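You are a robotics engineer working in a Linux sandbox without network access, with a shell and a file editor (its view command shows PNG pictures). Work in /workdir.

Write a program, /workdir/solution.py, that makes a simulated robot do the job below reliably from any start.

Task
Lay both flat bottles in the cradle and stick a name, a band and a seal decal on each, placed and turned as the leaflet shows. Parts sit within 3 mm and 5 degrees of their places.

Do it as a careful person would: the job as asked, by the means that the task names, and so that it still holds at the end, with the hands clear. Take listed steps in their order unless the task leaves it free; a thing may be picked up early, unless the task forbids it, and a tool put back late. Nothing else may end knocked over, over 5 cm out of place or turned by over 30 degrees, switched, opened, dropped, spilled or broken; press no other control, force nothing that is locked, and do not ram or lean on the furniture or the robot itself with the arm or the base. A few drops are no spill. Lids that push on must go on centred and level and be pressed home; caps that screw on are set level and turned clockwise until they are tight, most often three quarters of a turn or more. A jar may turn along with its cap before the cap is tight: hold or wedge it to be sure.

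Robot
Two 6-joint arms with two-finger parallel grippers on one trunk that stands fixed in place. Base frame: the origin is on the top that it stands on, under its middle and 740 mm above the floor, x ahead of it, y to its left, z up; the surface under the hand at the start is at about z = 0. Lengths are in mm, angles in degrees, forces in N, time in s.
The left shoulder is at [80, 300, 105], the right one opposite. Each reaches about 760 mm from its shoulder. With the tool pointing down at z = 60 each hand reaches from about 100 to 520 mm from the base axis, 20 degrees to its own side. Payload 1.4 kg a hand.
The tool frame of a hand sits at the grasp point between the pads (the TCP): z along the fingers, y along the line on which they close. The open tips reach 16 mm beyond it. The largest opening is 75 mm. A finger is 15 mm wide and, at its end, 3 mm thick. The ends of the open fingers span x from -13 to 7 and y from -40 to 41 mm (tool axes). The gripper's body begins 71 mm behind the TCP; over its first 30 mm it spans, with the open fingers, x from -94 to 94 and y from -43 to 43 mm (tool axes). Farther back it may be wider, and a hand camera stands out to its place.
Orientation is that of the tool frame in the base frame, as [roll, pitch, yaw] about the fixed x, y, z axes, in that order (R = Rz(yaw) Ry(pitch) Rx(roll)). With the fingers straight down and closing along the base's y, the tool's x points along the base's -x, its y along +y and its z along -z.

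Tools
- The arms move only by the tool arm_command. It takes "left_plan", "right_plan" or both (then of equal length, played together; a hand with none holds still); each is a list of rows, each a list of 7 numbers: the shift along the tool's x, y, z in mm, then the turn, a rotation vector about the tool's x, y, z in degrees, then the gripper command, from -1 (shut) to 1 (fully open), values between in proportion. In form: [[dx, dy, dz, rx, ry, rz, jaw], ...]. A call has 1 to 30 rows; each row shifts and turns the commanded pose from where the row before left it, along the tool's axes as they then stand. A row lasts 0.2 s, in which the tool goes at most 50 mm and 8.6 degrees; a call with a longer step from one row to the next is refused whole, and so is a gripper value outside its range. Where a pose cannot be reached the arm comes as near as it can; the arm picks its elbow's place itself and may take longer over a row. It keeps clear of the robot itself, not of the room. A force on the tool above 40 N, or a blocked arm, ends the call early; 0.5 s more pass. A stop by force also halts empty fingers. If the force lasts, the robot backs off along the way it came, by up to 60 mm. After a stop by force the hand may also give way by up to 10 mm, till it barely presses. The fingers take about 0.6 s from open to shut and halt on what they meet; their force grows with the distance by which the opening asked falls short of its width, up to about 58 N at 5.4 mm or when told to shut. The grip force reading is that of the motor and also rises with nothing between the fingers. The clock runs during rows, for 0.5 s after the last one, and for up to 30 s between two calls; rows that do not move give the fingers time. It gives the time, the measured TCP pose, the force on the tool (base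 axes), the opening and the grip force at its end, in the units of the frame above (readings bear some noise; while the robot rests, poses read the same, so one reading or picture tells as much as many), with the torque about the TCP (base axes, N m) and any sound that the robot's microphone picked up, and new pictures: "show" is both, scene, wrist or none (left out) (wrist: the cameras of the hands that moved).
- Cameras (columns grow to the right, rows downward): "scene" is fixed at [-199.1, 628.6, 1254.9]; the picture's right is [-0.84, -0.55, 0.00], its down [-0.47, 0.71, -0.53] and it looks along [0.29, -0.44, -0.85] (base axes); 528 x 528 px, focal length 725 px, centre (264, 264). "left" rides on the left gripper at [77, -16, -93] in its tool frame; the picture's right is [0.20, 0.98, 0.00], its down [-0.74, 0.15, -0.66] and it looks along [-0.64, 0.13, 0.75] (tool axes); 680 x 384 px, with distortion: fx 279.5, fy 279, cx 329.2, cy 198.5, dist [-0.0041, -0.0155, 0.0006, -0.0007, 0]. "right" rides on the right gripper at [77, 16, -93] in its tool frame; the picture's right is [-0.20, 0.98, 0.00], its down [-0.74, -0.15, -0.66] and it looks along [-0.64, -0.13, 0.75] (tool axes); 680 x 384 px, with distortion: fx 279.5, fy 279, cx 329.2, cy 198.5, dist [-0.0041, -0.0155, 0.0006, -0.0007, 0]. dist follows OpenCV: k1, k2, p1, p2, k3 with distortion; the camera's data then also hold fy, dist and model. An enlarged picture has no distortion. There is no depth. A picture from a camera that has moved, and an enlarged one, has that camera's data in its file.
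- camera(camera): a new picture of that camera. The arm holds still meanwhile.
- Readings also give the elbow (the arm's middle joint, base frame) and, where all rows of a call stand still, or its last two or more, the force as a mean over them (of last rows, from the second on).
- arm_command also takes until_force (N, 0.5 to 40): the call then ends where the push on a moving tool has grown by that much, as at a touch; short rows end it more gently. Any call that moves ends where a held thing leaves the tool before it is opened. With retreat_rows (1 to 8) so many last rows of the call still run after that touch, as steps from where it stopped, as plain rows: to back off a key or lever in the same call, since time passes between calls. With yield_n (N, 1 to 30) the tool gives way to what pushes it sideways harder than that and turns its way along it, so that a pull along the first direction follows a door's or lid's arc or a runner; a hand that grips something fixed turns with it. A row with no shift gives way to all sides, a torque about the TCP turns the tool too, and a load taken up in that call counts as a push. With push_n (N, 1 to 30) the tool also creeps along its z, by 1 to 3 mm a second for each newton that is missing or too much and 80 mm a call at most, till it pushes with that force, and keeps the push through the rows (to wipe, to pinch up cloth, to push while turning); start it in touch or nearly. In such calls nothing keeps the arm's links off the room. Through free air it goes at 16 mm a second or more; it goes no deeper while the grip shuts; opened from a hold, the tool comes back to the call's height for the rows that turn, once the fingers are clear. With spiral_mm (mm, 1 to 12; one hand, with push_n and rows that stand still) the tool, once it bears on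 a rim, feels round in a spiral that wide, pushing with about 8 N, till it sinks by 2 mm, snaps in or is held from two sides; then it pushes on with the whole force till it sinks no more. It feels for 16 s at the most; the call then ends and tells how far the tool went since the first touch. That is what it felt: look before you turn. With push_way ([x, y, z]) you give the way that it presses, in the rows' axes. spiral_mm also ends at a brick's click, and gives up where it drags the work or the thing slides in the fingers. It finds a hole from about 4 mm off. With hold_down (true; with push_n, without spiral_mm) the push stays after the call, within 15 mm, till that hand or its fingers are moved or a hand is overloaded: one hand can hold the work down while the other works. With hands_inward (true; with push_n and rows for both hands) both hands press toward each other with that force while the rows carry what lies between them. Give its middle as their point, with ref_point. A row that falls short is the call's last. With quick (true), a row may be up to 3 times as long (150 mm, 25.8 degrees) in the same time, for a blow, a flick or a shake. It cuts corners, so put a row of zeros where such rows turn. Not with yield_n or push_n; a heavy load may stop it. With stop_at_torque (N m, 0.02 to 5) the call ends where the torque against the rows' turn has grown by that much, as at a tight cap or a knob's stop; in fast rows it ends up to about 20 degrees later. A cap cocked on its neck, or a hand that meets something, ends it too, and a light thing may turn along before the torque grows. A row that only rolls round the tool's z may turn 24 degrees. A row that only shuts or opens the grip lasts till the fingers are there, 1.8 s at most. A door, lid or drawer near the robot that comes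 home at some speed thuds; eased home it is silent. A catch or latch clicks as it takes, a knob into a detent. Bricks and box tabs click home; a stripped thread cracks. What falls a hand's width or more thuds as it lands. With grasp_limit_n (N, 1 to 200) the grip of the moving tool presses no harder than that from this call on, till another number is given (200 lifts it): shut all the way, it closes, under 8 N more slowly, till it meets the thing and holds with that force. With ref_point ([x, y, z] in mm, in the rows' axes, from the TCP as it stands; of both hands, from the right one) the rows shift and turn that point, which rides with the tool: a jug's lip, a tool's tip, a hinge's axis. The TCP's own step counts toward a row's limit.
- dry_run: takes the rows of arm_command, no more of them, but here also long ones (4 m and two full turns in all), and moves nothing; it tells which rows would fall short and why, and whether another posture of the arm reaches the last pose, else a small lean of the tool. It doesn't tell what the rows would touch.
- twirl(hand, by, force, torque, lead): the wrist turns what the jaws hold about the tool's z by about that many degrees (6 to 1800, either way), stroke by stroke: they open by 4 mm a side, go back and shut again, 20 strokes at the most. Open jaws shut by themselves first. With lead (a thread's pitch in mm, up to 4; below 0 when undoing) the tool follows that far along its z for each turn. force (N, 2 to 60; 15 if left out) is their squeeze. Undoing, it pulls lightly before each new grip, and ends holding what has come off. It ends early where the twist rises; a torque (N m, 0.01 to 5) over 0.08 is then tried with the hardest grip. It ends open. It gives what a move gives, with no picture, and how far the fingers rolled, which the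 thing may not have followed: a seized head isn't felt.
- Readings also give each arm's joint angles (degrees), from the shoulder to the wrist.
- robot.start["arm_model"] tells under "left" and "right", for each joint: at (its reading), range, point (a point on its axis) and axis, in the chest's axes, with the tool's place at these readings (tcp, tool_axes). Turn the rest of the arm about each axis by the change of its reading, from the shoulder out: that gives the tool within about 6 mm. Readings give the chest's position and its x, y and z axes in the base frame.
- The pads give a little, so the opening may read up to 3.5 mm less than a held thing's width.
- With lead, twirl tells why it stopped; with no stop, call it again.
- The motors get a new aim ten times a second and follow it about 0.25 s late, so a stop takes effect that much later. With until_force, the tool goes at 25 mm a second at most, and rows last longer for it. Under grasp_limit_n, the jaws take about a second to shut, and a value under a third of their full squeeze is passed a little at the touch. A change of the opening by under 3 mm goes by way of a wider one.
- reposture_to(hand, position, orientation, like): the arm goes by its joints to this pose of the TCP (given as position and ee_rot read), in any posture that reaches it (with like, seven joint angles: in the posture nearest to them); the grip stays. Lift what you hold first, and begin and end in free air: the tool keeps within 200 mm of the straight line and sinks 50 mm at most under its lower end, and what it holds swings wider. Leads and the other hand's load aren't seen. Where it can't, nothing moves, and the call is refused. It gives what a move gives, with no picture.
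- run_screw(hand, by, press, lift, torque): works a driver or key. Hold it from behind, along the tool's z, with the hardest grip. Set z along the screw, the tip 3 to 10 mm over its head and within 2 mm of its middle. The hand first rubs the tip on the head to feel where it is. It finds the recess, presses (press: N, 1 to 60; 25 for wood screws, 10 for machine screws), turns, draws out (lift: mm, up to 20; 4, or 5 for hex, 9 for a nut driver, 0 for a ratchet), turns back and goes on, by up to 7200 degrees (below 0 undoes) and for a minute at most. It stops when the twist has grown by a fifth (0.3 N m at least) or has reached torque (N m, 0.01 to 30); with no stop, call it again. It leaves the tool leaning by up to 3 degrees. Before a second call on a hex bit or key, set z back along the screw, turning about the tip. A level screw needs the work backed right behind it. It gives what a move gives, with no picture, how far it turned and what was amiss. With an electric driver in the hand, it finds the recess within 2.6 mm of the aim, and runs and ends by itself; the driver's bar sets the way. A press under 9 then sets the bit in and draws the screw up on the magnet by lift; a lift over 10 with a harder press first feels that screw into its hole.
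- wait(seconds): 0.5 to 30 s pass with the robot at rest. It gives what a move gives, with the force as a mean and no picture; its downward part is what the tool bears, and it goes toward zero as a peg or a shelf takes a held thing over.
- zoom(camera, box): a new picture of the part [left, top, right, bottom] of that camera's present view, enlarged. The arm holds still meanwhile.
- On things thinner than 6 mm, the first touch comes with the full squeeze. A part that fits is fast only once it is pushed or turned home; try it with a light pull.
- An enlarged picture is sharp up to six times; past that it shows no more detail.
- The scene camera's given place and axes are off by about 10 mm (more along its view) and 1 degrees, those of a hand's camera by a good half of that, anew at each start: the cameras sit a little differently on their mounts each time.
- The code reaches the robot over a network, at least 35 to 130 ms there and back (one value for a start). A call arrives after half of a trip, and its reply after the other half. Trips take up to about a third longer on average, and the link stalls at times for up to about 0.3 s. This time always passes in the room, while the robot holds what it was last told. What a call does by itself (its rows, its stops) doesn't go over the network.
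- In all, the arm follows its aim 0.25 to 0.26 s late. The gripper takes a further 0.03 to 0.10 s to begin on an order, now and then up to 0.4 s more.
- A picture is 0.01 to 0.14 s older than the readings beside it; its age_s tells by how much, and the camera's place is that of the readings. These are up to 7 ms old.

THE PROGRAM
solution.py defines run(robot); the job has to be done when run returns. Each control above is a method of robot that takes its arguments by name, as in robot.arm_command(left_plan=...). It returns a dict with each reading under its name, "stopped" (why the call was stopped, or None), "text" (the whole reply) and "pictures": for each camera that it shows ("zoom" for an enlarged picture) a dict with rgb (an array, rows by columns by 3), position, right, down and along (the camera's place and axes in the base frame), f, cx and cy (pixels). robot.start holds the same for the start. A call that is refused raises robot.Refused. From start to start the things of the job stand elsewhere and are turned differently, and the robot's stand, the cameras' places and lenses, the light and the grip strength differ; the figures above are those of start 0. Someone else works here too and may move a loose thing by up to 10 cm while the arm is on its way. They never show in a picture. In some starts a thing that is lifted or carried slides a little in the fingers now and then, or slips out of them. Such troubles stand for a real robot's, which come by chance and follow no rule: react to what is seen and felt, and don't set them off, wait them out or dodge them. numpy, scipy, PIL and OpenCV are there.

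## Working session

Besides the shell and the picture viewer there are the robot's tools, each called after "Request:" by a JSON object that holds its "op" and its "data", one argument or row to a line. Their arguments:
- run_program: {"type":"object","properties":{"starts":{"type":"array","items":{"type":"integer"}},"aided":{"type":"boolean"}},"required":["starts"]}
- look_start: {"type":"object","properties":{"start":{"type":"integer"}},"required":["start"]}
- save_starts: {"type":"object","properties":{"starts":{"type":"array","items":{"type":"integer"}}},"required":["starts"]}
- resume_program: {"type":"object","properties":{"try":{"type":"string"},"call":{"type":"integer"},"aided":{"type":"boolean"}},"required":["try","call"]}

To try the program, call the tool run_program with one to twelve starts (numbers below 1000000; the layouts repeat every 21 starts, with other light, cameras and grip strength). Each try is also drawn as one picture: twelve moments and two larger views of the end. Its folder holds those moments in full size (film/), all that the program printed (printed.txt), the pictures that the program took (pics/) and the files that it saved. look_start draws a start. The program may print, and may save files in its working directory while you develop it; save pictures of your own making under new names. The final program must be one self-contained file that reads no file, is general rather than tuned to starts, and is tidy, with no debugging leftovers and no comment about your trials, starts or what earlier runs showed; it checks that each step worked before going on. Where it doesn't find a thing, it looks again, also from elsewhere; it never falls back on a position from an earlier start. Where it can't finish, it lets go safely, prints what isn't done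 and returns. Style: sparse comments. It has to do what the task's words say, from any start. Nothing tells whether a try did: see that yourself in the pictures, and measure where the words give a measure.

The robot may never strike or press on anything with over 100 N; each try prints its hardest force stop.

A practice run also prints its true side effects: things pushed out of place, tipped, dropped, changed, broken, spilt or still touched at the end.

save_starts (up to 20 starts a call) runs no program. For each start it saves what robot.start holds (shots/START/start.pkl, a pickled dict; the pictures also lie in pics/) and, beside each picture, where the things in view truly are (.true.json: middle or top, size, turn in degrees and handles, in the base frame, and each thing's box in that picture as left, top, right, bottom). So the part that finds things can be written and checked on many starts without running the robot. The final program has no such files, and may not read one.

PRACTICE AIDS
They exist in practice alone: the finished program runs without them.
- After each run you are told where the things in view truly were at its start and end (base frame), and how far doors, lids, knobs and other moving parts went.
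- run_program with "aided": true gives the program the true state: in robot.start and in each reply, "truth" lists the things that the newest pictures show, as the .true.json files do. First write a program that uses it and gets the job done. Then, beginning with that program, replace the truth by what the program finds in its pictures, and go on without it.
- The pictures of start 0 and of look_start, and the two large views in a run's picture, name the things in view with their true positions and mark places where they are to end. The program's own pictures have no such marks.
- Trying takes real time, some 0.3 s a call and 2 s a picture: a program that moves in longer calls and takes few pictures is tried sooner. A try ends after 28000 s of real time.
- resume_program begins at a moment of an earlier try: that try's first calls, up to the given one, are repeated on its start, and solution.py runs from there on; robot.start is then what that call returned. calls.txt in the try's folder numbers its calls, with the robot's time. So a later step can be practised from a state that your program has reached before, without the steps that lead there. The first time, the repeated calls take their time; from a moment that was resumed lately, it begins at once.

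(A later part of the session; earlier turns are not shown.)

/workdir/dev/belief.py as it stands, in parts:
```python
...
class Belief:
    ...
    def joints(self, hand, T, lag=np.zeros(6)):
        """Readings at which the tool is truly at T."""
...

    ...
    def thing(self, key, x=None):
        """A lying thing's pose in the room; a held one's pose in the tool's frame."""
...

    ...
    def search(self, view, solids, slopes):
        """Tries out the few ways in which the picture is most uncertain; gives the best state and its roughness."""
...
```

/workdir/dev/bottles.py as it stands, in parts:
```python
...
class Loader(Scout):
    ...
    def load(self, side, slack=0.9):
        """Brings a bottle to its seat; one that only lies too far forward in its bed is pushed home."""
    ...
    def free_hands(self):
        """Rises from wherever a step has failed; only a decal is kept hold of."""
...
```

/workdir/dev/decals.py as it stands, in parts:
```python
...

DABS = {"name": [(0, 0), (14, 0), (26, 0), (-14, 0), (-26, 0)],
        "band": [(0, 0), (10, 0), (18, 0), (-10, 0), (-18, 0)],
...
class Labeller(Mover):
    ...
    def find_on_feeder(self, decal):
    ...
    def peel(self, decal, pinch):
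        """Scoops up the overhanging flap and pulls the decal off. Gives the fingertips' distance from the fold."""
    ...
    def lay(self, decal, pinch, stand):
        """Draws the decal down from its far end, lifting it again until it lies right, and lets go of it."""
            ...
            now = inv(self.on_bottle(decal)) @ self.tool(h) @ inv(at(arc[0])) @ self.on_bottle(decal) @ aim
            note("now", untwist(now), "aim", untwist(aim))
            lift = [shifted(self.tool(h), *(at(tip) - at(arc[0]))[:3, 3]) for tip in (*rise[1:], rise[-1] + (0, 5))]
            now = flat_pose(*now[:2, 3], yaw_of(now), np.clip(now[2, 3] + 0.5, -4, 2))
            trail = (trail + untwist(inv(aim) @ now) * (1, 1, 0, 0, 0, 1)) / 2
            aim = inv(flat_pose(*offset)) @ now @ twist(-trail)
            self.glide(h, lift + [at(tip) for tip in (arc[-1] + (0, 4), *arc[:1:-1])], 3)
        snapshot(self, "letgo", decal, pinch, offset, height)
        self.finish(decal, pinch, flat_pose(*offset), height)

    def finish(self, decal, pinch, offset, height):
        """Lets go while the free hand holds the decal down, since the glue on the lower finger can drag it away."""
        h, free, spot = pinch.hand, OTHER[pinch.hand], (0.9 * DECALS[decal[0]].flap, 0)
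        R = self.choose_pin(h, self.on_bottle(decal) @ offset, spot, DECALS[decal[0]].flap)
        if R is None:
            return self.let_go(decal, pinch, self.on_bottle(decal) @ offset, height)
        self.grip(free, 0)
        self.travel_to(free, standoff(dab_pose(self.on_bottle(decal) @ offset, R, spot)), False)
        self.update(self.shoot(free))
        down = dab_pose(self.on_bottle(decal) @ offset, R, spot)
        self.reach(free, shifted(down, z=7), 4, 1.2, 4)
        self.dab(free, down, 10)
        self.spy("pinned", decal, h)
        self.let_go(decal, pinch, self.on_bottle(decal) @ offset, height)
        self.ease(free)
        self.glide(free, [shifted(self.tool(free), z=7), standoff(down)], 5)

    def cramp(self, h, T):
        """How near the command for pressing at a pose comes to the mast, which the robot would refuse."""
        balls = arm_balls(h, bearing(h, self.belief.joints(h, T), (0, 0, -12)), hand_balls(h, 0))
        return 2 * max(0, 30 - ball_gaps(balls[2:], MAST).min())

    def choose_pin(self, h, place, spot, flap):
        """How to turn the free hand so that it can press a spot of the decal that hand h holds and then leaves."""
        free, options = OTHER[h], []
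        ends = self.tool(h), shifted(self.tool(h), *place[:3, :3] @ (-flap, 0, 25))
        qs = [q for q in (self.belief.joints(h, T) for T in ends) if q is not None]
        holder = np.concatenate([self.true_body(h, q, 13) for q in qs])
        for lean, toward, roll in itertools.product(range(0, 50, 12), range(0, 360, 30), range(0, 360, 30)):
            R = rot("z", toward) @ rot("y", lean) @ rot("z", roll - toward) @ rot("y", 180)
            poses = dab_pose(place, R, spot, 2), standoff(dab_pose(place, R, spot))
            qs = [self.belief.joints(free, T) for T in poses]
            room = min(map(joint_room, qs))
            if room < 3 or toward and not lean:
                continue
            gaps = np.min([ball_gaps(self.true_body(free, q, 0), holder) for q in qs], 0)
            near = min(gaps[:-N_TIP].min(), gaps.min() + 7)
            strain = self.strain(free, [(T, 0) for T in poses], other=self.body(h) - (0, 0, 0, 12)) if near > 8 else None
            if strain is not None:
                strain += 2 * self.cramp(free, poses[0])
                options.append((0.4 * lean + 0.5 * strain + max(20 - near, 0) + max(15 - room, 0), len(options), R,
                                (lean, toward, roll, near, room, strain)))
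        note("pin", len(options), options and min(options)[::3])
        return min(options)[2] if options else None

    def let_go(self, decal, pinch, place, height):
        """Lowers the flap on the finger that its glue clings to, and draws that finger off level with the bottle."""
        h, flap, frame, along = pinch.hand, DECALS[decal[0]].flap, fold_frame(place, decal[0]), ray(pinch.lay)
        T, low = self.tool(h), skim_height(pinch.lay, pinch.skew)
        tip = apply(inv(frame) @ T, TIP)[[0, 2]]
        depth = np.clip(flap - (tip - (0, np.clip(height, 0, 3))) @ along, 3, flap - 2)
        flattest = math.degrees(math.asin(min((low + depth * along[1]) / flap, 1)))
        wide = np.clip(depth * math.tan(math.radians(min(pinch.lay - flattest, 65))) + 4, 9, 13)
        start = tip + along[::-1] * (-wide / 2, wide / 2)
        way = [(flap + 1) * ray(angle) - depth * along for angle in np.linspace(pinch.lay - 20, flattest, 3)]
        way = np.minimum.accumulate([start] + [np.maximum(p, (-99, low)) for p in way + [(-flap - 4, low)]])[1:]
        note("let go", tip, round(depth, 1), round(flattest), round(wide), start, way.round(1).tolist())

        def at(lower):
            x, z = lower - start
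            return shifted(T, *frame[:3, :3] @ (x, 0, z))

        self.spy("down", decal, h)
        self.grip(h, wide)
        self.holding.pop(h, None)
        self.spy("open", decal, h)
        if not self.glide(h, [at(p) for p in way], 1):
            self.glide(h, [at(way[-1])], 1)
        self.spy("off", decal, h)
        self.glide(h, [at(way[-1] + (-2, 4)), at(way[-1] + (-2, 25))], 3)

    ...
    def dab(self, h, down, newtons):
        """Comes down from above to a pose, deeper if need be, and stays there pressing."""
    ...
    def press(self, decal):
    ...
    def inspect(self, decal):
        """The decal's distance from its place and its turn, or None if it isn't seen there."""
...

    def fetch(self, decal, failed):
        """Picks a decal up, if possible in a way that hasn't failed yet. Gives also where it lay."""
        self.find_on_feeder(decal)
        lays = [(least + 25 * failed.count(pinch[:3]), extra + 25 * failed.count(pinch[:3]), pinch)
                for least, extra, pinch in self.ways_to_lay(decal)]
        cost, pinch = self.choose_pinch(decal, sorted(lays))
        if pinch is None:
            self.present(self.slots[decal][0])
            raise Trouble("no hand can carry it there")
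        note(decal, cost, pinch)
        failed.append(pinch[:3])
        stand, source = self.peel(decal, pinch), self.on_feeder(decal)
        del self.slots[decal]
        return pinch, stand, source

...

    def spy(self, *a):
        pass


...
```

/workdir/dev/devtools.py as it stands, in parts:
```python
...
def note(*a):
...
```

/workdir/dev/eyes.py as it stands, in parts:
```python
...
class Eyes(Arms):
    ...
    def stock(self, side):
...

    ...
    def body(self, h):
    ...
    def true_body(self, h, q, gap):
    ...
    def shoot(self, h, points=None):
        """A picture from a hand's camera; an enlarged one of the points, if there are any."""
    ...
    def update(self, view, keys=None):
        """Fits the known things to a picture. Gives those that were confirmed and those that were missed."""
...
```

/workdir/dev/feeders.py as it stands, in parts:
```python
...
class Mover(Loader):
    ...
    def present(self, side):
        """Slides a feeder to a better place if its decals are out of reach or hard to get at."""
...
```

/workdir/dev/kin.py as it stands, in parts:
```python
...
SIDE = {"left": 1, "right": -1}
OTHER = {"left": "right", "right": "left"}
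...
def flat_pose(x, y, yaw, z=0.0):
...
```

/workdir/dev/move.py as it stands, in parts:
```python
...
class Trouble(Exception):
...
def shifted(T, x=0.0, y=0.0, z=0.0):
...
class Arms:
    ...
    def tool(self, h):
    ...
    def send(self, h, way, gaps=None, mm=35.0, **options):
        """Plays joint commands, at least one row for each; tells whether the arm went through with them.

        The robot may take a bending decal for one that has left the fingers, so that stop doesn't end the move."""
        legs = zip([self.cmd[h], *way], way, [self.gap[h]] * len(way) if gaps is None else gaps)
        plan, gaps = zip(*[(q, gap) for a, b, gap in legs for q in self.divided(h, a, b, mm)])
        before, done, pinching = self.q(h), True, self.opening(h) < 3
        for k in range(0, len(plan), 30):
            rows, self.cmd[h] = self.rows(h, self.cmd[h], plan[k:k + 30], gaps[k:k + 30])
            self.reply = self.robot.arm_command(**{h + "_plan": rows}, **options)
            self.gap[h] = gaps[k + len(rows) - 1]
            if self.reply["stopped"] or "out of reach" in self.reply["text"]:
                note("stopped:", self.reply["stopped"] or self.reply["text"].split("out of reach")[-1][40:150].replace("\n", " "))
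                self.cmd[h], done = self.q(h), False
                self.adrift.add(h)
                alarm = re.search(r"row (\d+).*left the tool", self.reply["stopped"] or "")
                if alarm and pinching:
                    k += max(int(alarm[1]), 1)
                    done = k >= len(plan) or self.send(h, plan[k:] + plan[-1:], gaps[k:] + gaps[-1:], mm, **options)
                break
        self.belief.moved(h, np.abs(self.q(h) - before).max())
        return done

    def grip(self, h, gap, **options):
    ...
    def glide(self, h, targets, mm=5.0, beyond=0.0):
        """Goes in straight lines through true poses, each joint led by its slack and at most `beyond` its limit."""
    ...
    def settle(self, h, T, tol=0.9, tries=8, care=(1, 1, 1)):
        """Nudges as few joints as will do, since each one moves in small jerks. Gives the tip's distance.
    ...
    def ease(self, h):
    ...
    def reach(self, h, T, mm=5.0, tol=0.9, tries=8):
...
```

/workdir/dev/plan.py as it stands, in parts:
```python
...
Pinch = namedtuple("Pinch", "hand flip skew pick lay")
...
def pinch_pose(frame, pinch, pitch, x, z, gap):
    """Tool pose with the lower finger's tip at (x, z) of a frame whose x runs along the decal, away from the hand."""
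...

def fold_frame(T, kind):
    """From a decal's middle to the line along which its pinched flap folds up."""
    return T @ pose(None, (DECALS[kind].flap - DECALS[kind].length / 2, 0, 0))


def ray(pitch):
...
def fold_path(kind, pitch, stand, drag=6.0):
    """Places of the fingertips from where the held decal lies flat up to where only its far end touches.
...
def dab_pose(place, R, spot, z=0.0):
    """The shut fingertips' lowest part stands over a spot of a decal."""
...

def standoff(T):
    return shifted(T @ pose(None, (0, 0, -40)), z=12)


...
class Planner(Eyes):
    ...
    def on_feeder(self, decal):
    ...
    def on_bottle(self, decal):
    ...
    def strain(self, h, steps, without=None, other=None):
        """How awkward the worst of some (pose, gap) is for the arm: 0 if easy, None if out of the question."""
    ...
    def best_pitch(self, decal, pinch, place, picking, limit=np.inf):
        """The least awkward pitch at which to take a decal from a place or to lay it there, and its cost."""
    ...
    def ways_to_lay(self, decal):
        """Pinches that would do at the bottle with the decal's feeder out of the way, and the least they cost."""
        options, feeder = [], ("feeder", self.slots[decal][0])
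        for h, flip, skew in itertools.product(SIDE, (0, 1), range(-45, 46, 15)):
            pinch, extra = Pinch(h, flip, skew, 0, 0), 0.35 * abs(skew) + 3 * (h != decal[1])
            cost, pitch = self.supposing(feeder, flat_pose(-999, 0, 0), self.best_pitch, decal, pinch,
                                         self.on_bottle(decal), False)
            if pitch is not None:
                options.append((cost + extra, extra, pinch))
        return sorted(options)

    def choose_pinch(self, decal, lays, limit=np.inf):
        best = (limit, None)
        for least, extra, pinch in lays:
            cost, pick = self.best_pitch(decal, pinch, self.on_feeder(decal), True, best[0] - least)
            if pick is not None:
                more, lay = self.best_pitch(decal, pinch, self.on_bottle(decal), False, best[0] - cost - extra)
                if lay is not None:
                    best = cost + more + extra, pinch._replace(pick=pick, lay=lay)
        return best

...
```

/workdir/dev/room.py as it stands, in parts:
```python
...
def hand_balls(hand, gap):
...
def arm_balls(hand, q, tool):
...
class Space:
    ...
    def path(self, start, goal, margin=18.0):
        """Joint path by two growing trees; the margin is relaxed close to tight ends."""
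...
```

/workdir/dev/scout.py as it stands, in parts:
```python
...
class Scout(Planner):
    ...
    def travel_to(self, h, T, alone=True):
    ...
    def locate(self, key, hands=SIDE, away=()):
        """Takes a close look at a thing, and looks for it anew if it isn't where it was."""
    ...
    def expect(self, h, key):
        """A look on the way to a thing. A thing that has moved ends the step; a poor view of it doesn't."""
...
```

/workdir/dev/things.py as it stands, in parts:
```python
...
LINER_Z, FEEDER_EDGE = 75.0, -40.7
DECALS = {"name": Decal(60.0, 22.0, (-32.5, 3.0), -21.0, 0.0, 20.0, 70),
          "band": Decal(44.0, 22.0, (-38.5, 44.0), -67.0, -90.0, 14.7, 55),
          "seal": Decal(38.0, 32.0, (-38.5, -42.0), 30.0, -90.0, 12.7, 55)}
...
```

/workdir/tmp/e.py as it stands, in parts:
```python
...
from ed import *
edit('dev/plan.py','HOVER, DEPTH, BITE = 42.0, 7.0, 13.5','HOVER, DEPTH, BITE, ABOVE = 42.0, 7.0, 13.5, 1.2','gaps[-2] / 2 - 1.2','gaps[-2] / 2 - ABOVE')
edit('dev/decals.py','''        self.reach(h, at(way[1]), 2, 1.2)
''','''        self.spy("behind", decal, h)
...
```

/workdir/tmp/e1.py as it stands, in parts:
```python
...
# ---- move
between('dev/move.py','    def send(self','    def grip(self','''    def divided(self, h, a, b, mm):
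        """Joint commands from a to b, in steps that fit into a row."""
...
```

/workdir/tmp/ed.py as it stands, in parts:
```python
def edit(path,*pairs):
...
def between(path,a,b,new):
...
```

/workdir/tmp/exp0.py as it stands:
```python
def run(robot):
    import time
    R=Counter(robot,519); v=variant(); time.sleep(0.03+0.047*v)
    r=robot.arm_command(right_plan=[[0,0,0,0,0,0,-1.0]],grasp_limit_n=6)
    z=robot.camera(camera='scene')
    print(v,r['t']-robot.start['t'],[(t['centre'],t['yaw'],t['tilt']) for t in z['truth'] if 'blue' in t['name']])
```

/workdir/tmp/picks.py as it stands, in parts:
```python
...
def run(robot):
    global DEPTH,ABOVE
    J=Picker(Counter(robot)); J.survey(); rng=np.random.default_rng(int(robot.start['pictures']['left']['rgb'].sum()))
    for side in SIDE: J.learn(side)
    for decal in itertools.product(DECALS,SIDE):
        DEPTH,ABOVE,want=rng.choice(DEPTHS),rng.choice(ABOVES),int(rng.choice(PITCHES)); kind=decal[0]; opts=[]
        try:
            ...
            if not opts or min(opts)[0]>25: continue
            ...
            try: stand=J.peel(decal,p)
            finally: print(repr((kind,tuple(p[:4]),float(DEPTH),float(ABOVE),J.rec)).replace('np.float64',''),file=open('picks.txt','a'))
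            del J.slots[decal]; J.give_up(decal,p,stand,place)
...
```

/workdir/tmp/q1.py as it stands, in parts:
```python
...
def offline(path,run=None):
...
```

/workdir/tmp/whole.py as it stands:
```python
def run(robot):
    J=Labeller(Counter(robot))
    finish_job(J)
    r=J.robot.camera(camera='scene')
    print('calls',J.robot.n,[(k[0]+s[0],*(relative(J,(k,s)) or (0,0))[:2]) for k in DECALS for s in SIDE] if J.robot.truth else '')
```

```bash
cd /workdir; cp -r dev dev_bak7; cat dev/feeders.py
```

```text
# ---------------------------------------------------------------- the feeders

Hold = namedtuple("Hold", "hand end tilt")
Push = namedtuple("Push", "hand spot")
HOLDS = [Hold(h, end, tilt) for tilt in (55, 65, 45) for h in SIDE for end in (1, -1)]
FEEDER_FOOT = np.array([(x, y, 0) for x in np.linspace(-25, 39, 5) for y in np.linspace(-65, 65, 9)])
FEEDER_BRIM = np.array([(-62, y, 0) for y in (-45, -20, 5, 30, 55)] + [(-41, -66, 0), (-41, 66, 0)])
POSTS = np.array([(0, 0, 0, 45), (60, 300, 0, 55), (60, -300, 0, 55)])
# spots on a feeder's plain walls, their x pointing into it
WALL_SPOTS = [flat_pose(39.5, y, 180, 22) for y in (-47, 47)] + [
    flat_pose(x, 65 * end, -90 * end, 22) for x in (-13, 7, 27) for end in (1, -1)]
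MOST_LAG = np.array([6, 6, 6, 22, 22, 14])


def hold_pose(feeder, hold, out=0.0, back=0.0):
    """The fingers reach round one end of a feeder's body, under the plate that juts out over it."""
    depth, tilt = 34 - 0.3 * hold.tilt, math.radians(hold.tilt)
    height = min(40, 65 - (depth + 1) * math.tan(tilt) - 7 / math.cos(tilt))
    R = rot("z", -90 * hold.end) @ rot("y", 90 + hold.tilt) @ rot("z", 180)
    return feeder @ pose(R, (7, hold.end * (65 - depth + out), height) - R @ (TIP + (0, 0, back)))


def astray(T, home):
    """How far a thing is from its home, as a share of what still counts as in its place."""
    return max(np.divide(apart(T, home), (50, 30)))


def stages(start, goal):
    n = int(max(np.divide(apart(start, goal), (15, 8)))) + 1
    return [between(start, goal, k / n) for k in range(n + 1)]


def pushed(start, spot, mm):
    """Places through which a feeder goes as a fingertip pushes square on its wall at a spot."""
    places, way = [start], spot[:3, 0]
    turn = np.cross(spot[:3, 3] - (7, 0, 0), way)[2] / (63 + 23 * abs(way[1])) ** 2
    for _ in range(int(mm / 8)):
        places.append(places[-1] @ flat_pose(*8 * way[:2], math.degrees(8 * turn)))
    return places


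class Mover(Loader):
    """Slides a feeder to where its decals are in reach, and back again."""

    def __init__(self, robot):
        super().__init__(robot)
        self.homes, self.failed = {}, []

    def floor_gap(self, key, T):
        """How far a feeder at T keeps from all else on the table."""
        thing = self.belief.thing
        plots = [(thing(CRADLE), (-96, -112), (92, 112)), (thing(CRADLE), (135, -73), (165, 73))]
        plots += [(thing(CRADLE), (x - 13, -136), (x + 13, 136)) for x in (-60, 60)]
        plots += [(flat_pose(60, 300 * s, 0), (-40, -102), (40, 102)) for s in (1, -1)]
        plots.append((flat_pose(345, 0, 0), (0, -420), (300, 420)) if self.leaflet is None
                     else (self.leaflet, (-10, -218), (300, 218)))
        sizes = {"feeder": ((-62, -66), (41, 66)), "bottle": ((-87, -29), (87, 29))}
        plots += [(thing(other), *sizes[other[0]]) for other in self.things() if other not in (key, CRADLE)]
        gaps = [ball_gaps(np.c_[apply(T, FEEDER_BRIM), FEEDER_BRIM[:, 2]], POSTS).min()]
        for frame, low, high in plots:
            p = apply(inv(frame) @ T, FEEDER_FOOT)[:, :2]
            gaps.append(np.linalg.norm(np.maximum(np.maximum(low - p, p - high), 0), axis=1).min())
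        return min(gaps)

    def free_way(self, key, places):
        need = np.clip(self.floor_gap(key, places[0]) - 3, 0.5, 6)
        return all(self.floor_gap(key, T) > need for T in places[:0:-1])

    def choose_hold(self, key, places, limit, holds=HOLDS):
        """The least awkward hold in which a hand can take a feeder through the places, and its cost."""
        best = (limit, None)
        for hold in holds:
            steps = [(hold_pose(T, hold, *off), 75) for T in places for off in ((0, 0), (10, 40))]
            strain = self.strain(hold.hand, steps, key) if best[0] > 0 and self.failed.count((key, hold)) < 2 else None
            if strain is not None and strain < best[0]:
                best = strain, hold
        return best

    def lead(self, h, T, tries):
        """Drives a loaded arm to a true pose by leading it the more the farther it stays behind."""
        for _ in range(tries):
            q, miss = self.q(h), tip_error(self.tool(h), T)
            note("   lead", miss.round(1), (self.cmd[h] - q).round(1), self.reply[h + "_ft_force"])
            if np.linalg.norm(miss[:3]) < 4 and abs(miss[5]) < 3:
                break
            lag = np.clip(self.cmd[h] - q + np.clip(self.belief.joints(h, T) - q, -5, 5), -MOST_LAG, MOST_LAG)
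            if not self.follow(h, [self.cmd[h], np.clip(q + lag, LIMITS[:, 0] + 1, LIMITS[:, 1] - 1)], 6):
                raise Trouble("the feeder doesn't slide")

    def close_in(self, h, key, gap, poses):
        """Goes through tool poses given in a feeder's frame, with a look before each."""
        self.park(OTHER[h])
        self.grip(h, gap)
        self.travel_to(h, self.belief.thing(key) @ poses[0])
        if not self.expect(h, key):
            raise Trouble("the feeder can't be made out")
        self.reach(h, self.belief.thing(key) @ poses[0], 4, 1.5, 3)
        for k in range(1, len(poses)):
            feeder = self.belief.thing(key)
            try:
                self.expect(h, key)
                if self.reach(h, self.belief.thing(key) @ poses[k], 4, 1.5, 3) > 5:
                    raise Trouble("the hand doesn't get to the feeder")
            except Trouble:
                self.glide(h, [feeder @ T for T in poses[k - 1::-1]], 5)
                raise
        self.homes.setdefault(key, self.belief.thing(key))

    def relax(self, h, key, grip):
        """Takes the load off the hand, and takes the feeder to have come along with it."""
        self.ease(h)
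        T = self.tool(h) @ inv(grip)
        self.belief.set(key, (5, 5, 5), (*T[:2, 3], yaw_of(T)))
        note("  conveyed", self.belief.x[self.belief.at[key]], truth(self, "feeder"))

    def drag(self, key, hold, goal):
        """The arm bends under the load, so the hand is led on a little beyond each place."""
        h, poses = hold.hand, [hold_pose(np.eye(4), hold, *off) for off in ((10, 40), (10, 0), (0, 0))]
        self.close_in(h, key, 75, poses)
        start, grip = self.belief.thing(key), poses[2]
        try:
            self.grip(h, 0, grasp_limit_n=200)
            if not 60 < self.opening(h) < 71:
                raise Trouble("the feeder wasn't grasped")
            grip = inv(start) @ self.tool(h)
            way = [T @ grip for T in stages(start, goal)]
            run = (way[-1] - way[0])[:3, 3]
            for T in way[1:]:
                self.lead(h, shifted(T, *run * 4 / max(np.linalg.norm(run), 10) + (0, 0, 3)), 5 if T is way[-1] else 2)
        finally:
            self.relax(h, key, grip)
            self.grip(h, 75)
            self.glide(h, [self.tool(h) @ inv(poses[2]) @ T for T in poses[1::-1]], 5)

    def nudge(self, key, push, mm, poses):
        """Pushes square on the wall, ever harder until the feeder slides."""
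        h, spot, newtons, gone = push.hand, WALL_SPOTS[push.spot], 2.5, 0.0
        self.close_in(h, key, 0, poses[:2])
        places, flex = pushed(self.belief.thing(key), spot, mm), 2 + 7 * self.failed.count((key, push))
        tips = np.array([apply(T @ poses[2], TIP)[:2] for T in places])
        run = tips[-1] - tips[0]
        try:
            for n in range(22):
                tip = apply(self.tool(h), TIP)[:2]
                k = int(np.argmin(np.linalg.norm(tips - tip, axis=1)))
                before, gone = gone, (tip - tips[0]) @ run / np.linalg.norm(run)
                note("   push", n, round(gone), k, (tip - tips[k]).round(), newtons, self.reply[h + "_ft_force"], tip_error(self.tool(h), places[k] @ poses[2])[2:].round(1))
                if gone > np.linalg.norm(run) + flex - 3 or np.linalg.norm(tip - tips[k]) > 18 + flex:
                    break
                newtons = min(newtons + 1.5 * (gone - before < 3), 21)
                force = newtons * (places[k] @ spot)[:3, 0]
                q = self.belief.joints(h, shifted(places[k] @ poses[2], *tip - tips[k]))
                if not self.follow(h, [self.cmd[h], bearing(h, q, force)], 6):
                    raise Trouble("the feeder doesn't slide")
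        finally:
            self.relax(h, key, poses[2])
            self.glide(h, [self.tool(h) @ inv(poses[2]) @ T for T in poses[1::-1]], 5)

    def slide(self, step, key, how, *arguments):
        """Drags or pushes a feeder, finds it anew, and notes the ways that don't move it."""
        before = self.belief.thing(key)
        try:
            step(key, how, *arguments)
        except Trouble as trouble:
            note("TROUBLE", trouble)
            self.free_hands()
        view = self.look_at(self.extent(key), 240, steep=40)
        self.belief.forget(key)
        self.scan(view, [key])
        self.locate(key)
        note("slid", how, np.array(apart(before, self.belief.thing(key))), self.belief.x[self.belief.at[key]], truth(self, "feeder"))
        if sum(apart(before, self.belief.thing(key))) < 7:
            self.failed.append((key, how))

    def choose_touch(self, key, spot, places):
        """A hand, and its poses in the feeder's frame on the way to pushing at a spot."""
        options = []
        for h, lean, roll, tilt in itertools.product(SIDE, (0, 20, -20), (0, 90, -90, 45, -45), (14, 22)):
            R = rot("x", lean) @ rot("y", 180 - tilt) @ rot("z", 180 + roll)
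            poses = [spot @ pose(R, off - R @ TIP) for off in ((-26, 0, 62), (-12, 0, 0), (-4, 0, 0))]
            strains = [self.supposing(key, T, self.strain, h, [(T @ P, 0) for P in poses[:2]]) for T in places]
            if None not in strains and max(strains) < 14:
                options.append((max(strains) + 0.2 * abs(lean), len(options), h, poses))
        return min(options)[2:] if options else None

    def choose_push(self, key, reach):
        """How to push a feeder that stands too near an arm's foot toward where that arm can get hold of it."""
        start, hold, goals = self.belief.thing(key), Hold(key[1], SIDE[key[1]], 60), []
        for x, y, yaw in itertools.product(range(-45, 46, 15), range(-60, 61, 15), range(-48, 13, 12)):
            T = flat_pose(start[0, 3] + x, start[1, 3] + y, yaw * hold.end)
            if self.floor_gap(key, T) > 6 and self.choose_hold(key, [T], 7, [hold])[1]:
                goals.append((*T[:2, 3], yaw_of(T)))
        spots = [n for n, spot in enumerate(WALL_SPOTS) if self.choose_touch(key, spot, [start])
                 and sum(self.failed.count((key, Push(h, n))) for h in SIDE) < 3]

        def rest(plan):
            T = plan[-1][0][-1]
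            return np.linalg.norm((np.array(goals) - (*T[:2, 3], yaw_of(T))) * (1, 1, 1.5), axis=1).min()

        def cost(plan):
            tight = sum(max(15 - self.floor_gap(key, places[-1]), 0) for places, *_ in plan)
            return max(rest(plan), 8) + sum(2 + len(places) / 2 for places, *_ in plan) + tight / 3

        def longer(plan):
            T = plan[-1][0][-1] if plan else start
            ways = [(pushed(T, WALL_SPOTS[n], mm + 8), n, mm) for n in spots for mm in (8, 16, 24, 32)]
            return [plan + [(places[:-1], n, mm)] for places, n, mm in ways if self.free_way(key, places)]

        plans, beam = [], [[]]
        for _ in range(3 if goals else 0):
            beam = sorted((more for plan in beam for more in longer(plan)), key=cost)[:10]
            plans += [plan for plan in beam if rest(plan) < reach]
        for (places, n, mm), *_ in sorted(plans, key=cost):
            touch = self.choose_touch(key, WALL_SPOTS[n], places[-1:] + [start])
            if touch:
                note("nudge", touch[0], WALL_SPOTS[n][:2, 3], mm, places[-1][:2, 3], yaw_of(places[-1]))
                return Push(touch[0], n), mm, touch[1]
        return None

    def effort(self, lays, limit):
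        """What it costs to take the decals from their feeder to the bottle; infinite beyond the limit."""
        total = sum(ways[0][0] for ways in lays.values())
        for decal, ways in lays.items():
            cost, pinch = self.choose_pinch(decal, ways, limit - total + ways[0][0])
            if pinch is None:
                return np.inf
            total += cost - ways[0][0]
        return total

    def better_place(self, key, lays, limit, strain):
        start, goals, best = self.belief.thing(key), [], (limit, None, None)
        for x, y, yaw in itertools.product(range(210, 345, 20), range(-75, 76, 25), range(-36, 37, 12)):
            goal = flat_pose(x, start[1, 3] + y, yaw)
            goals.append((np.dot(apart(start, goal), (0.08, 0.12)), goal))
        for price, goal in sorted(goals, key=lambda g: g[0]):
            places = stages(start, goal)
            if self.floor_gap(key, goal) > 12:
                cost = price + self.supposing(key, goal, self.effort, lays, best[0] - price)
                if cost < best[0] and self.free_way(key, places):
                    hold = self.choose_hold(key, [start, between(start, goal, 0.5), goal], strain)[1]
                    misses = [shifted(goal, x, y) for x in (-10, 10) for y in (-10, 10)]
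                    cost += 0.6 * self.choose_hold(key, misses, 50)[0] if hold else np.inf
                    if cost < best[0]:
                        best = cost, hold, goal
        note("better place", best[0], best[1], best[2] is not None and (best[2][:2, 3], yaw_of(best[2])))
        return best[1:]

    def present(self, side):
        """Slides a feeder to a better place if its decals are out of reach or hard to get at."""
        key = ("feeder", side)
        lays = {decal: self.ways_to_lay(decal) for decal, (feeder, _) in self.slots.items() if feeder == side}
        if not all(lays.values()):
            raise Trouble("no hand can reach the bottle")
        self.locate(key)
        for _ in range(10):
            effort = self.effort(lays, 300)
            strain, hold = self.choose_hold(key, [self.belief.thing(key)], 70)
            note("effort", side, effort, strain, self.belief.x[self.belief.at[key]])
            push = strain > 15 and effort > 170 and self.choose_push(key, effort / 12)
            if push:
                self.slide(self.nudge, key, *push)
                continue
            if hold:
                hold, goal = self.better_place(key, lays, min(effort - 30 - 4 * strain, 250), strain + 12)
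            if hold is None:
                return
            self.slide(self.drag, key, hold, goal)

    def put_back(self, key):
        """Slides a feeder back to where it stood, or as near to that as a hand can hold it. Tells if it is near."""
        home = self.homes[key]
        goals = [shifted(home @ flat_pose(0, 0, turn), x, y) for x in range(-30, 31, 6) for y in range(-30, 31, 10)
                 for turn in range(-20, 21, 5)]
        goals.sort(key=lambda T: astray(T, home) + 0.01 * sum(apart(T, home)))
        self.locate(key)
        for left in range(5, -1, -1):
            start = self.belief.thing(key)
            note("astray", key, astray(start, home))
            if astray(start, home) < 0.3 or not left:
                break
            least = self.choose_hold(key, [start], 50)[0]
            for limit, goal in itertools.product((4, 16) if astray(start, home) > 0.7 else (4,), goals):
                if astray(goal, home) < min(astray(start, home) - 0.15, 0.7):
                    hold = self.choose_hold(key, [start, between(start, goal, 0.5), goal], least + limit)[1]
                    if hold and self.free_way(key, stages(start, goal)):
                        self.slide(self.drag, key, hold, goal)
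                        break
            else:
                break
        return astray(start, home) < 0.9
```

```bash
cd /workdir; python - <<'E'
import sys; sys.path.insert(0,'tmp')
from ed import *
f='dev/decals.py'
edit(f,'''DABS = {''','''Carry = namedtuple("Carry", "pinch stand source stopover")
DABS = {''',
'''        self.finish(decal, pinch, flat_pose(*offset), height)
''','''        self.finish(decal, pinch, lambda: self.on_bottle(decal) @ flat_pose(*offset), height)

    def set_aside(self, decal, pinch, stand, slot):
        """Lays a decal on a feeder, its flap over the edge."""
        h, key, arc = pinch.hand, ("feeder", slot[0]), fold_path(decal[0], pinch.lay, stand, 3)

        def place():
            return self.belief.thing(key) @ slot[1]

        def at(tip):
            return pinch_pose(fold_frame(place(), decal[0]), pinch, pinch.lay, *tip, 0)

        self.travel_to(h, at(arc[-1] + (0, 22)))
        for z in (10, 3):
            self.expect(h, key)
            self.reach(h, at(arc[-1] + (0, z)), 4, 1.5, 3)
        self.glide(h, [at(tip) for tip in arc[:1:-1]], 2.5)
        self.update(self.shoot(h))
        self.settle(h, at(arc[2]), 0.9, 6)
        self.glide(h, [at(arc[1]), at(arc[0])], 2)
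        self.settle(h, at(arc[0]), 1.2, 3)
        self.spy("aside", decal, h)
        self.finish(decal, pinch, place, 0)
        self.slots[decal] = slot
''')
between(f,'''    def finish(self''','''    def cramp''','''    def finish(self, decal, pinch, place, height):
        """Lets go while the free hand holds the decal down, since the glue on the lower finger can drag it away."""
        h, free, spot = pinch.hand, OTHER[pinch.hand], pin_spot(decal[0])
        R = self.choose_pin(h, self.tool(h), place(), decal[0])
        if R is None:
            return self.let_go(decal, pinch, place(), height)
        self.grip(free, 0)
        self.travel_to(free, standoff(dab_pose(place(), R, spot)), False)
        self.update(self.shoot(free))
        down = dab_pose(place(), R, spot)
        self.reach(free, shifted(down, z=7), 4, 1.2, 4)
        self.dab(free, down, 10)
        self.spy("pinned", decal, h)
        self.let_go(decal, pinch, place(), height)
        self.ease(free)
        self.glide(free, [shifted(self.tool(free), z=7), standoff(down)], 5)

''')
between(f,'''    def choose_pin(self''','''        for lean, toward''','''    def choose_pin(self, h, T, place, kind):
        """How to turn the free hand so that it can press down the decal that hand h holds at T and then leaves."""
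        free, spot, options = OTHER[h], pin_spot(kind), []
        ends = [self.belief.joints(h, shifted(T, *place[:3, :3] @ v)) for v in ((0, 0, 0), (-DECALS[kind].flap, 0, 25))]
        holder = np.concatenate([self.true_body(h, q, 13) for q in ends if q is not None])
        as_read = arm_balls(h, ends[0], hand_balls(h, 0)) - (0, 0, 0, 12)
''')
edit(f,'''other=self.body(h) - (0, 0, 0, 12)) if near''','''other=as_read) if near''',
'''    def let_go(self''','''    def can_pin(self, decal, pinch, place):
        T = pinch_pose(fold_frame(place, decal[0]), pinch, pinch.lay, *0.45 * DECALS[decal[0]].flap * ray(pinch.lay), 0)
        return self.choose_pin(pinch.hand, T, place, decal[0]) is not None

    def let_go(self''')
between(f,'''    def fetch(self''','''    def spy(''','''    def choose_stopover(self, decal, lays):
        """A pinch that brings a decal to a free slot on the other feeder, where a better one can take it over."""
        source, options = self.slots[decal], []
        side = OTHER[source[0]]
        for y in (d.on_feeder[1] for d in DECALS.values()):
            if any(abs(T[1, 3] - y) < 30 for _, T in self.stock(side)):
                continue
            self.slots[decal] = slot = side, flat_pose(DECALS[decal[0]].on_feeder[0] + 1, y, 0, LINER_Z + 0.3)
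            place, (cost, onward) = self.on_feeder(decal), self.choose_pinch(decal, lays)
            self.slots[decal] = source
            if onward and self.can_pin(decal, onward, self.on_bottle(decal)):
                ways = [(0, extra, pinch) for extra, pinch in all_pinches(decal)]
                more, pinch = self.choose_pinch(decal, ways, goal=place)
                note("stopover", y, cost, onward, more, pinch)
                if pinch and self.can_pin(decal, pinch, place):
                    options.append((cost + more, y, pinch, slot))
        return min(options)[2:] if options else None

    def fetch(self, decal, failed):
        """Picks a decal up, if possible in a way that hasn't failed yet."""
        self.find_on_feeder(decal)
        lays = sorted((least + 25 * failed.count(pinch[:3]), extra + 25 * failed.count(pinch[:3]), pinch)
                      for least, extra, pinch in self.ways_to_lay(decal))
        pinch, stopover = self.choose_pinch(decal, lays)[1], None
        if self.slots[decal][0] == decal[1] and not (pinch and self.can_pin(decal, pinch, self.on_bottle(decal))):
            self.locate(("feeder", OTHER[decal[1]]))
            pinch, stopover = self.choose_stopover(decal, lays) or (pinch, None)
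        if pinch is None:
            self.present(self.slots[decal][0])
            raise Trouble("no hand can carry it there")
        note(decal, pinch, stopover and stopover[1][:2, 3])
        failed.append(pinch[:3])
        stand = self.peel(decal, pinch)
        failed.pop()
        return Carry(pinch, stand, self.slots.pop(decal), stopover)

    def stick(self, decal):
        failed, carry, reason = [], None, "it isn't to be seen on the bottle"
        self.load(decal[1], 1.2)
        for _ in range(8):
            try:
                if decal in self.slots:
                    carry = self.fetch(decal, failed)
                if self.holding and carry.stopover:
                    self.set_aside(decal, carry.pinch, carry.stand, carry.stopover)
                    continue
                if self.holding:
                    self.lay(decal, carry.pinch, carry.stand)
                if not self.inspect(decal):
                    break
                return self.press(decal)
            except Trouble as trouble:
                note("TROUBLE", decal, trouble)
                reason = trouble
                self.free_hands()
        if self.holding:
            try:
                self.set_aside(decal, carry.pinch._replace(lay=carry.pinch.pick), carry.stand, carry.source)
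            finally:
                self.holding.clear()
        raise Trouble(reason)

''')
f='dev/plan.py'
edit(f,'''def standoff(T):''','''def pin_spot(kind):
    return 0.9 * DECALS[kind].flap, 0


def standoff(T):''',
'''def fold_frame(T, kind):''','''def all_pinches(decal):
    """Each way to pinch a decal, its pitches still open, and what it costs in itself."""
    return [(0.35 * abs(skew) + 3 * (h != decal[1]), Pinch(h, flip, skew, 0, 0))
            for h, flip, skew in itertools.product(SIDE, (0, 1), range(-45, 46, 15))]


def fold_frame(T, kind):''',
'''        for h, flip, skew in itertools.product(SIDE, (0, 1), range(-45, 46, 15)):
            pinch, extra = Pinch(h, flip, skew, 0, 0), 0.35 * abs(skew) + 3 * (h != decal[1])
''','''        for extra, pinch in all_pinches(decal):
''',
'''    def choose_pinch(self, decal, lays, limit=np.inf):
        best = (limit, None)
''','''    def choose_pinch(self, decal, lays, limit=np.inf, goal=None):
        best, goal = (limit, None), self.on_bottle(decal) if goal is None else goal
''','''self.best_pitch(decal, pinch, self.on_bottle(decal), False, best[0] - cost - extra)''','''self.best_pitch(decal, pinch, goal, False, best[0] - cost - extra)''')
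edit('dev/move.py','''            if self.reply["stopped"] or "out of reach" in self.reply["text"]:''','''            if self.reply["stopped"] or re.search("out of reach|leant on", self.reply["text"]):''')
E
cp tmp/whole.py tmp/exp0.py; sh go.sh; cat > tmp/q22.py <<'E'
import sys,time; sys.path.insert(0,'/workdir/tmp')
from q1 import *
for run in sys.argv[1:]:
  for name,decal in (('nameright',('band','left')),('bandright',('seal','left'))):
    J=offline('runs/%s/%s.pkl'%(run,name)); t=time.time()
    lays=J.ways_to_lay(decal); c,p=J.choose_pinch(decal,lays); print(run,decal,c,p,p and J.can_pin(decal,p,J.on_bottle(decal)),time.time()-t)
    r=J.choose_stopover(decal,lays); print('->',r and (r[0],r[1][1][:2,3]),time.time()-t)
E
python tmp/q22.py 124_start36 124_start49 | sed 's/np.float64//g' | cut -c1-200
```

```text
pin 0 []
124_start36 ('band', 'left') 52.19675675658496 Pinch(hand='right', flip=1, skew=0, pick=35, lay=90) False 1.5334649085998535
pin 80 ((8.251976725831334), (12, 300, 0, (16.548023274168667), 17.04756253353922, 0.0))
stopover 3.0 0.1 Pinch(hand='left', flip=0, skew=0, pick=40, lay=50) 13.9 Pinch(hand='right', flip=1, skew=30, pick=45, lay=50)
pin 0 []
-> None 3.4260246753692627
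pin 0 []
124_start36 ('seal', 'left') 42.79827578357176 Pinch(hand='right', flip=1, skew=0, pick=40, lay=90) False 1.0051212310791016
pin 81 ((12.05244109152023), (12, 240, 330, (12.747558908479771), 21.472424520048122, 0.0))
stopover 3.0 2.9557677507757205 Pinch(hand='left', flip=1, skew=0, pick=30, lay=50) 3.2971198832554536 Pinch(hand='right', flip=1, skew=0, pick=40, lay=50)
pin 0 []
pin 81 ((12.05244109152023), (12, 240, 330, (12.747558908479771), 21.472424520048122, 0.0))
stopover 44.0 0.1 Pinch(hand='left', flip=1, skew=0, pick=40, lay=50) 3.2971198832554536 Pinch(hand='right', flip=1, skew=0, pick=40, lay=50)
pin 0 []
-> None 4.94889497756958
pin 0 []
124_start49 ('band', 'left') 64.82258276532505 Pinch(hand='right', flip=1, skew=0, pick=55, lay=85) False 1.5090522766113281
pin 71 ((15.66957252706489), (24, 330, 30, (19.409664754230644), 18.392315912685675, (10.958474562591064)))
stopover 3.0 0.8826608564458119 Pinch(hand='left', flip=0, skew=0, pick=40, lay=50) 30.584303153727177 Pinch(hand='right', flip=1, skew=0, pick=55, lay=50)
pin 0 []
-> None 2.8801770210266113
pin 0 []
124_start49 ('seal', 'left') 44.772300846908486 Pinch(hand='right', flip=0, skew=30, pick=45, lay=75) False 1.3940174579620361
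pin 83 ((19.479171488534842), (12, 240, 330, (12.387174322228141), 25.89155760654387, (14.132691621525966)))
stopover 3.0 2.5 Pinch(hand='left', flip=1, skew=0, pick=30, lay=50) 18.557411696983664 Pinch(hand='right', flip=1, skew=-15, pick=50, lay=50)
pin 0 []
pin 83 ((19.479171488534842), (12, 240, 330, (12.387174322228141), 25.89155760654387, (14.132691621525966)))
stopover 44.0 0.1 Pinch(hand='left', flip=1, skew=0, pick=40, lay=50) 18.557411696983664 Pinch(hand='right', flip=1, skew=-15, pick=50, lay=50)
pin 0 []
-> None 4.341217994689941
```

```bash
cd /workdir; cat > tmp/q23.py <<'E'
import sys,time; sys.path.insert(0,'/workdir/tmp')
from q1 import *
S.note=lambda *a:None
for run in sys.argv[1:]:
  for name,decal in (('nameright',('band','left')),('bandright',('seal','left'))):
    J=offline('runs/%s/%s.pkl'%(run,name)); kind=decal[0]; print(run,decal,J.belief.x[J.belief.at['feeder','right']])
    for y in (3,44)[:1+(kind=='seal')]:
      place=J.belief.thing(('feeder','right'))@flat_pose(-37.5,y,0,75.3)
      for extra,p in all_pinches(decal):
        c,pick=J.best_pitch(decal,p,J.on_feeder(decal),True)
        if pick is None: continue
        out=''
        for lay in (35,45,55,65,75,85):
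            q=p._replace(pick=pick,lay=lay); T=pinch_pose(fold_frame(place,kind),q,lay,*6*ray(lay),0)
            s=J.strain(p.hand,[(T,0),(shifted(T,z=40),0)],decal)
            out+=' %d:%s'%(lay,'-' if s is None else '%d%s'%(s,'P' if J.can_pin(decal,q,place) else ''))
        print(' ',y,p[:3],pick,round(c),out)
E
python tmp/q23.py 124_start36 124_start49 | sed 's/np.float64//g' | cut -c1-200
```

```text
124_start36 ('band', 'left') [ 321.   -247.48  -35.76]
  3 ('right', 0, 30) 30 16  35:- 45:- 55:- 65:- 75:- 85:-
  3 ('right', 1, 0) 35 11  35:0 45:0 55:0 65:0 75:0 85:0
  3 ('right', 1, 15) 40 6  35:0 45:0 55:0 65:0 75:0 85:0
  3 ('right', 1, 30) 45 0  35:0P 45:0P 55:0 65:0 75:0 85:0
  3 ('right', 1, 45) 50 9  35:6P 45:0P 55:0P 65:0P 75:0P 85:0P
124_start36 ('seal', 'left') [ 321.07 -247.51  -35.82]
  3 ('left', 0, -15) 50 2  35:0P 45:0P 55:0P 65:- 75:- 85:-
  3 ('right', 0, 30) 40 20  35:- 45:- 55:- 65:- 75:- 85:-
  3 ('right', 1, -15) 35 2  35:9 45:5 55:6 65:9 75:- 85:-
  3 ('right', 1, 0) 40 0  35:0 45:0 55:0 65:0 75:0 85:0
  3 ('right', 1, 15) 45 0  35:0 45:0 55:0 65:0 75:0 85:0
  3 ('right', 1, 30) 40 0  35:0P 45:0 55:0 65:0 75:0 85:0
  44 ('left', 0, -15) 50 2  35:0P 45:0P 55:0P 65:0P 75:- 85:-
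  44 ('right', 0, 30) 40 20  35:- 45:- 55:- 65:- 75:- 85:-
  44 ('right', 1, -15) 35 2  35:- 45:12 55:- 65:- 75:- 85:-
  44 ('right', 1, 0) 40 0  35:0 45:0 55:0 65:0 75:0 85:1
  44 ('right', 1, 15) 45 0  35:0 45:0 55:0 65:0 75:0 85:0
  44 ('right', 1, 30) 40 0  35:0P 45:0 55:0 65:0 75:0 85:0
124_start49 ('band', 'left') [ 334.61 -291.78  -37.43]
  3 ('right', 1, 0) 55 28  35:0 45:0 55:0 65:0 75:0 85:0
  3 ('right', 1, 15) 55 43  35:0 45:0 55:0 65:0 75:0 85:0
  3 ('right', 1, 30) 55 28  35:0P 45:0 55:0 65:0 75:0 85:0
124_start49 ('seal', 'left') [ 334.47 -291.83  -37.5 ]
  3 ('left', 0, -15) 55 32  35:0P 45:0P 55:0P 65:- 75:- 85:-
  3 ('right', 0, 30) 45 16  35:- 45:5P 55:0P 65:0P 75:0 85:0
  3 ('right', 1, -15) 50 10  35:0 45:0 55:0 65:0 75:1 85:10
  3 ('right', 1, 0) 55 27  35:0 45:0 55:0 65:0 75:0 85:0
  3 ('right', 1, 15) 55 21  35:0 45:0 55:0 65:0 75:0 85:0
  3 ('right', 1, 30) 50 15  35:0P 45:0 55:0 65:0 75:0 85:0
  3 ('right', 1, 45) 50 10  35:16P 45:0P 55:0P 65:0P 75:0P 85:0P
  44 ('left', 0, -15) 55 32  35:0P 45:0P 55:0P 65:- 75:- 85:-
  44 ('right', 0, 30) 45 16  35:- 45:- 55:- 65:- 75:- 85:-
  44 ('right', 1, -15) 50 10  35:0 45:0 55:0 65:0 75:7 85:-
  44 ('right', 1, 0) 55 27  35:0 45:0 55:0 65:0 75:0 85:0
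  44 ('right', 1, 15) 55 21  35:0 45:0 55:0 65:0 75:0 85:0
  44 ('right', 1, 30) 50 15  35:0P 45:0 55:0 65:0 75:0 85:0
  44 ('right', 1, 45) 50 10  35:5P 45:0P 55:0P 65:0P 75:0 85:0
```

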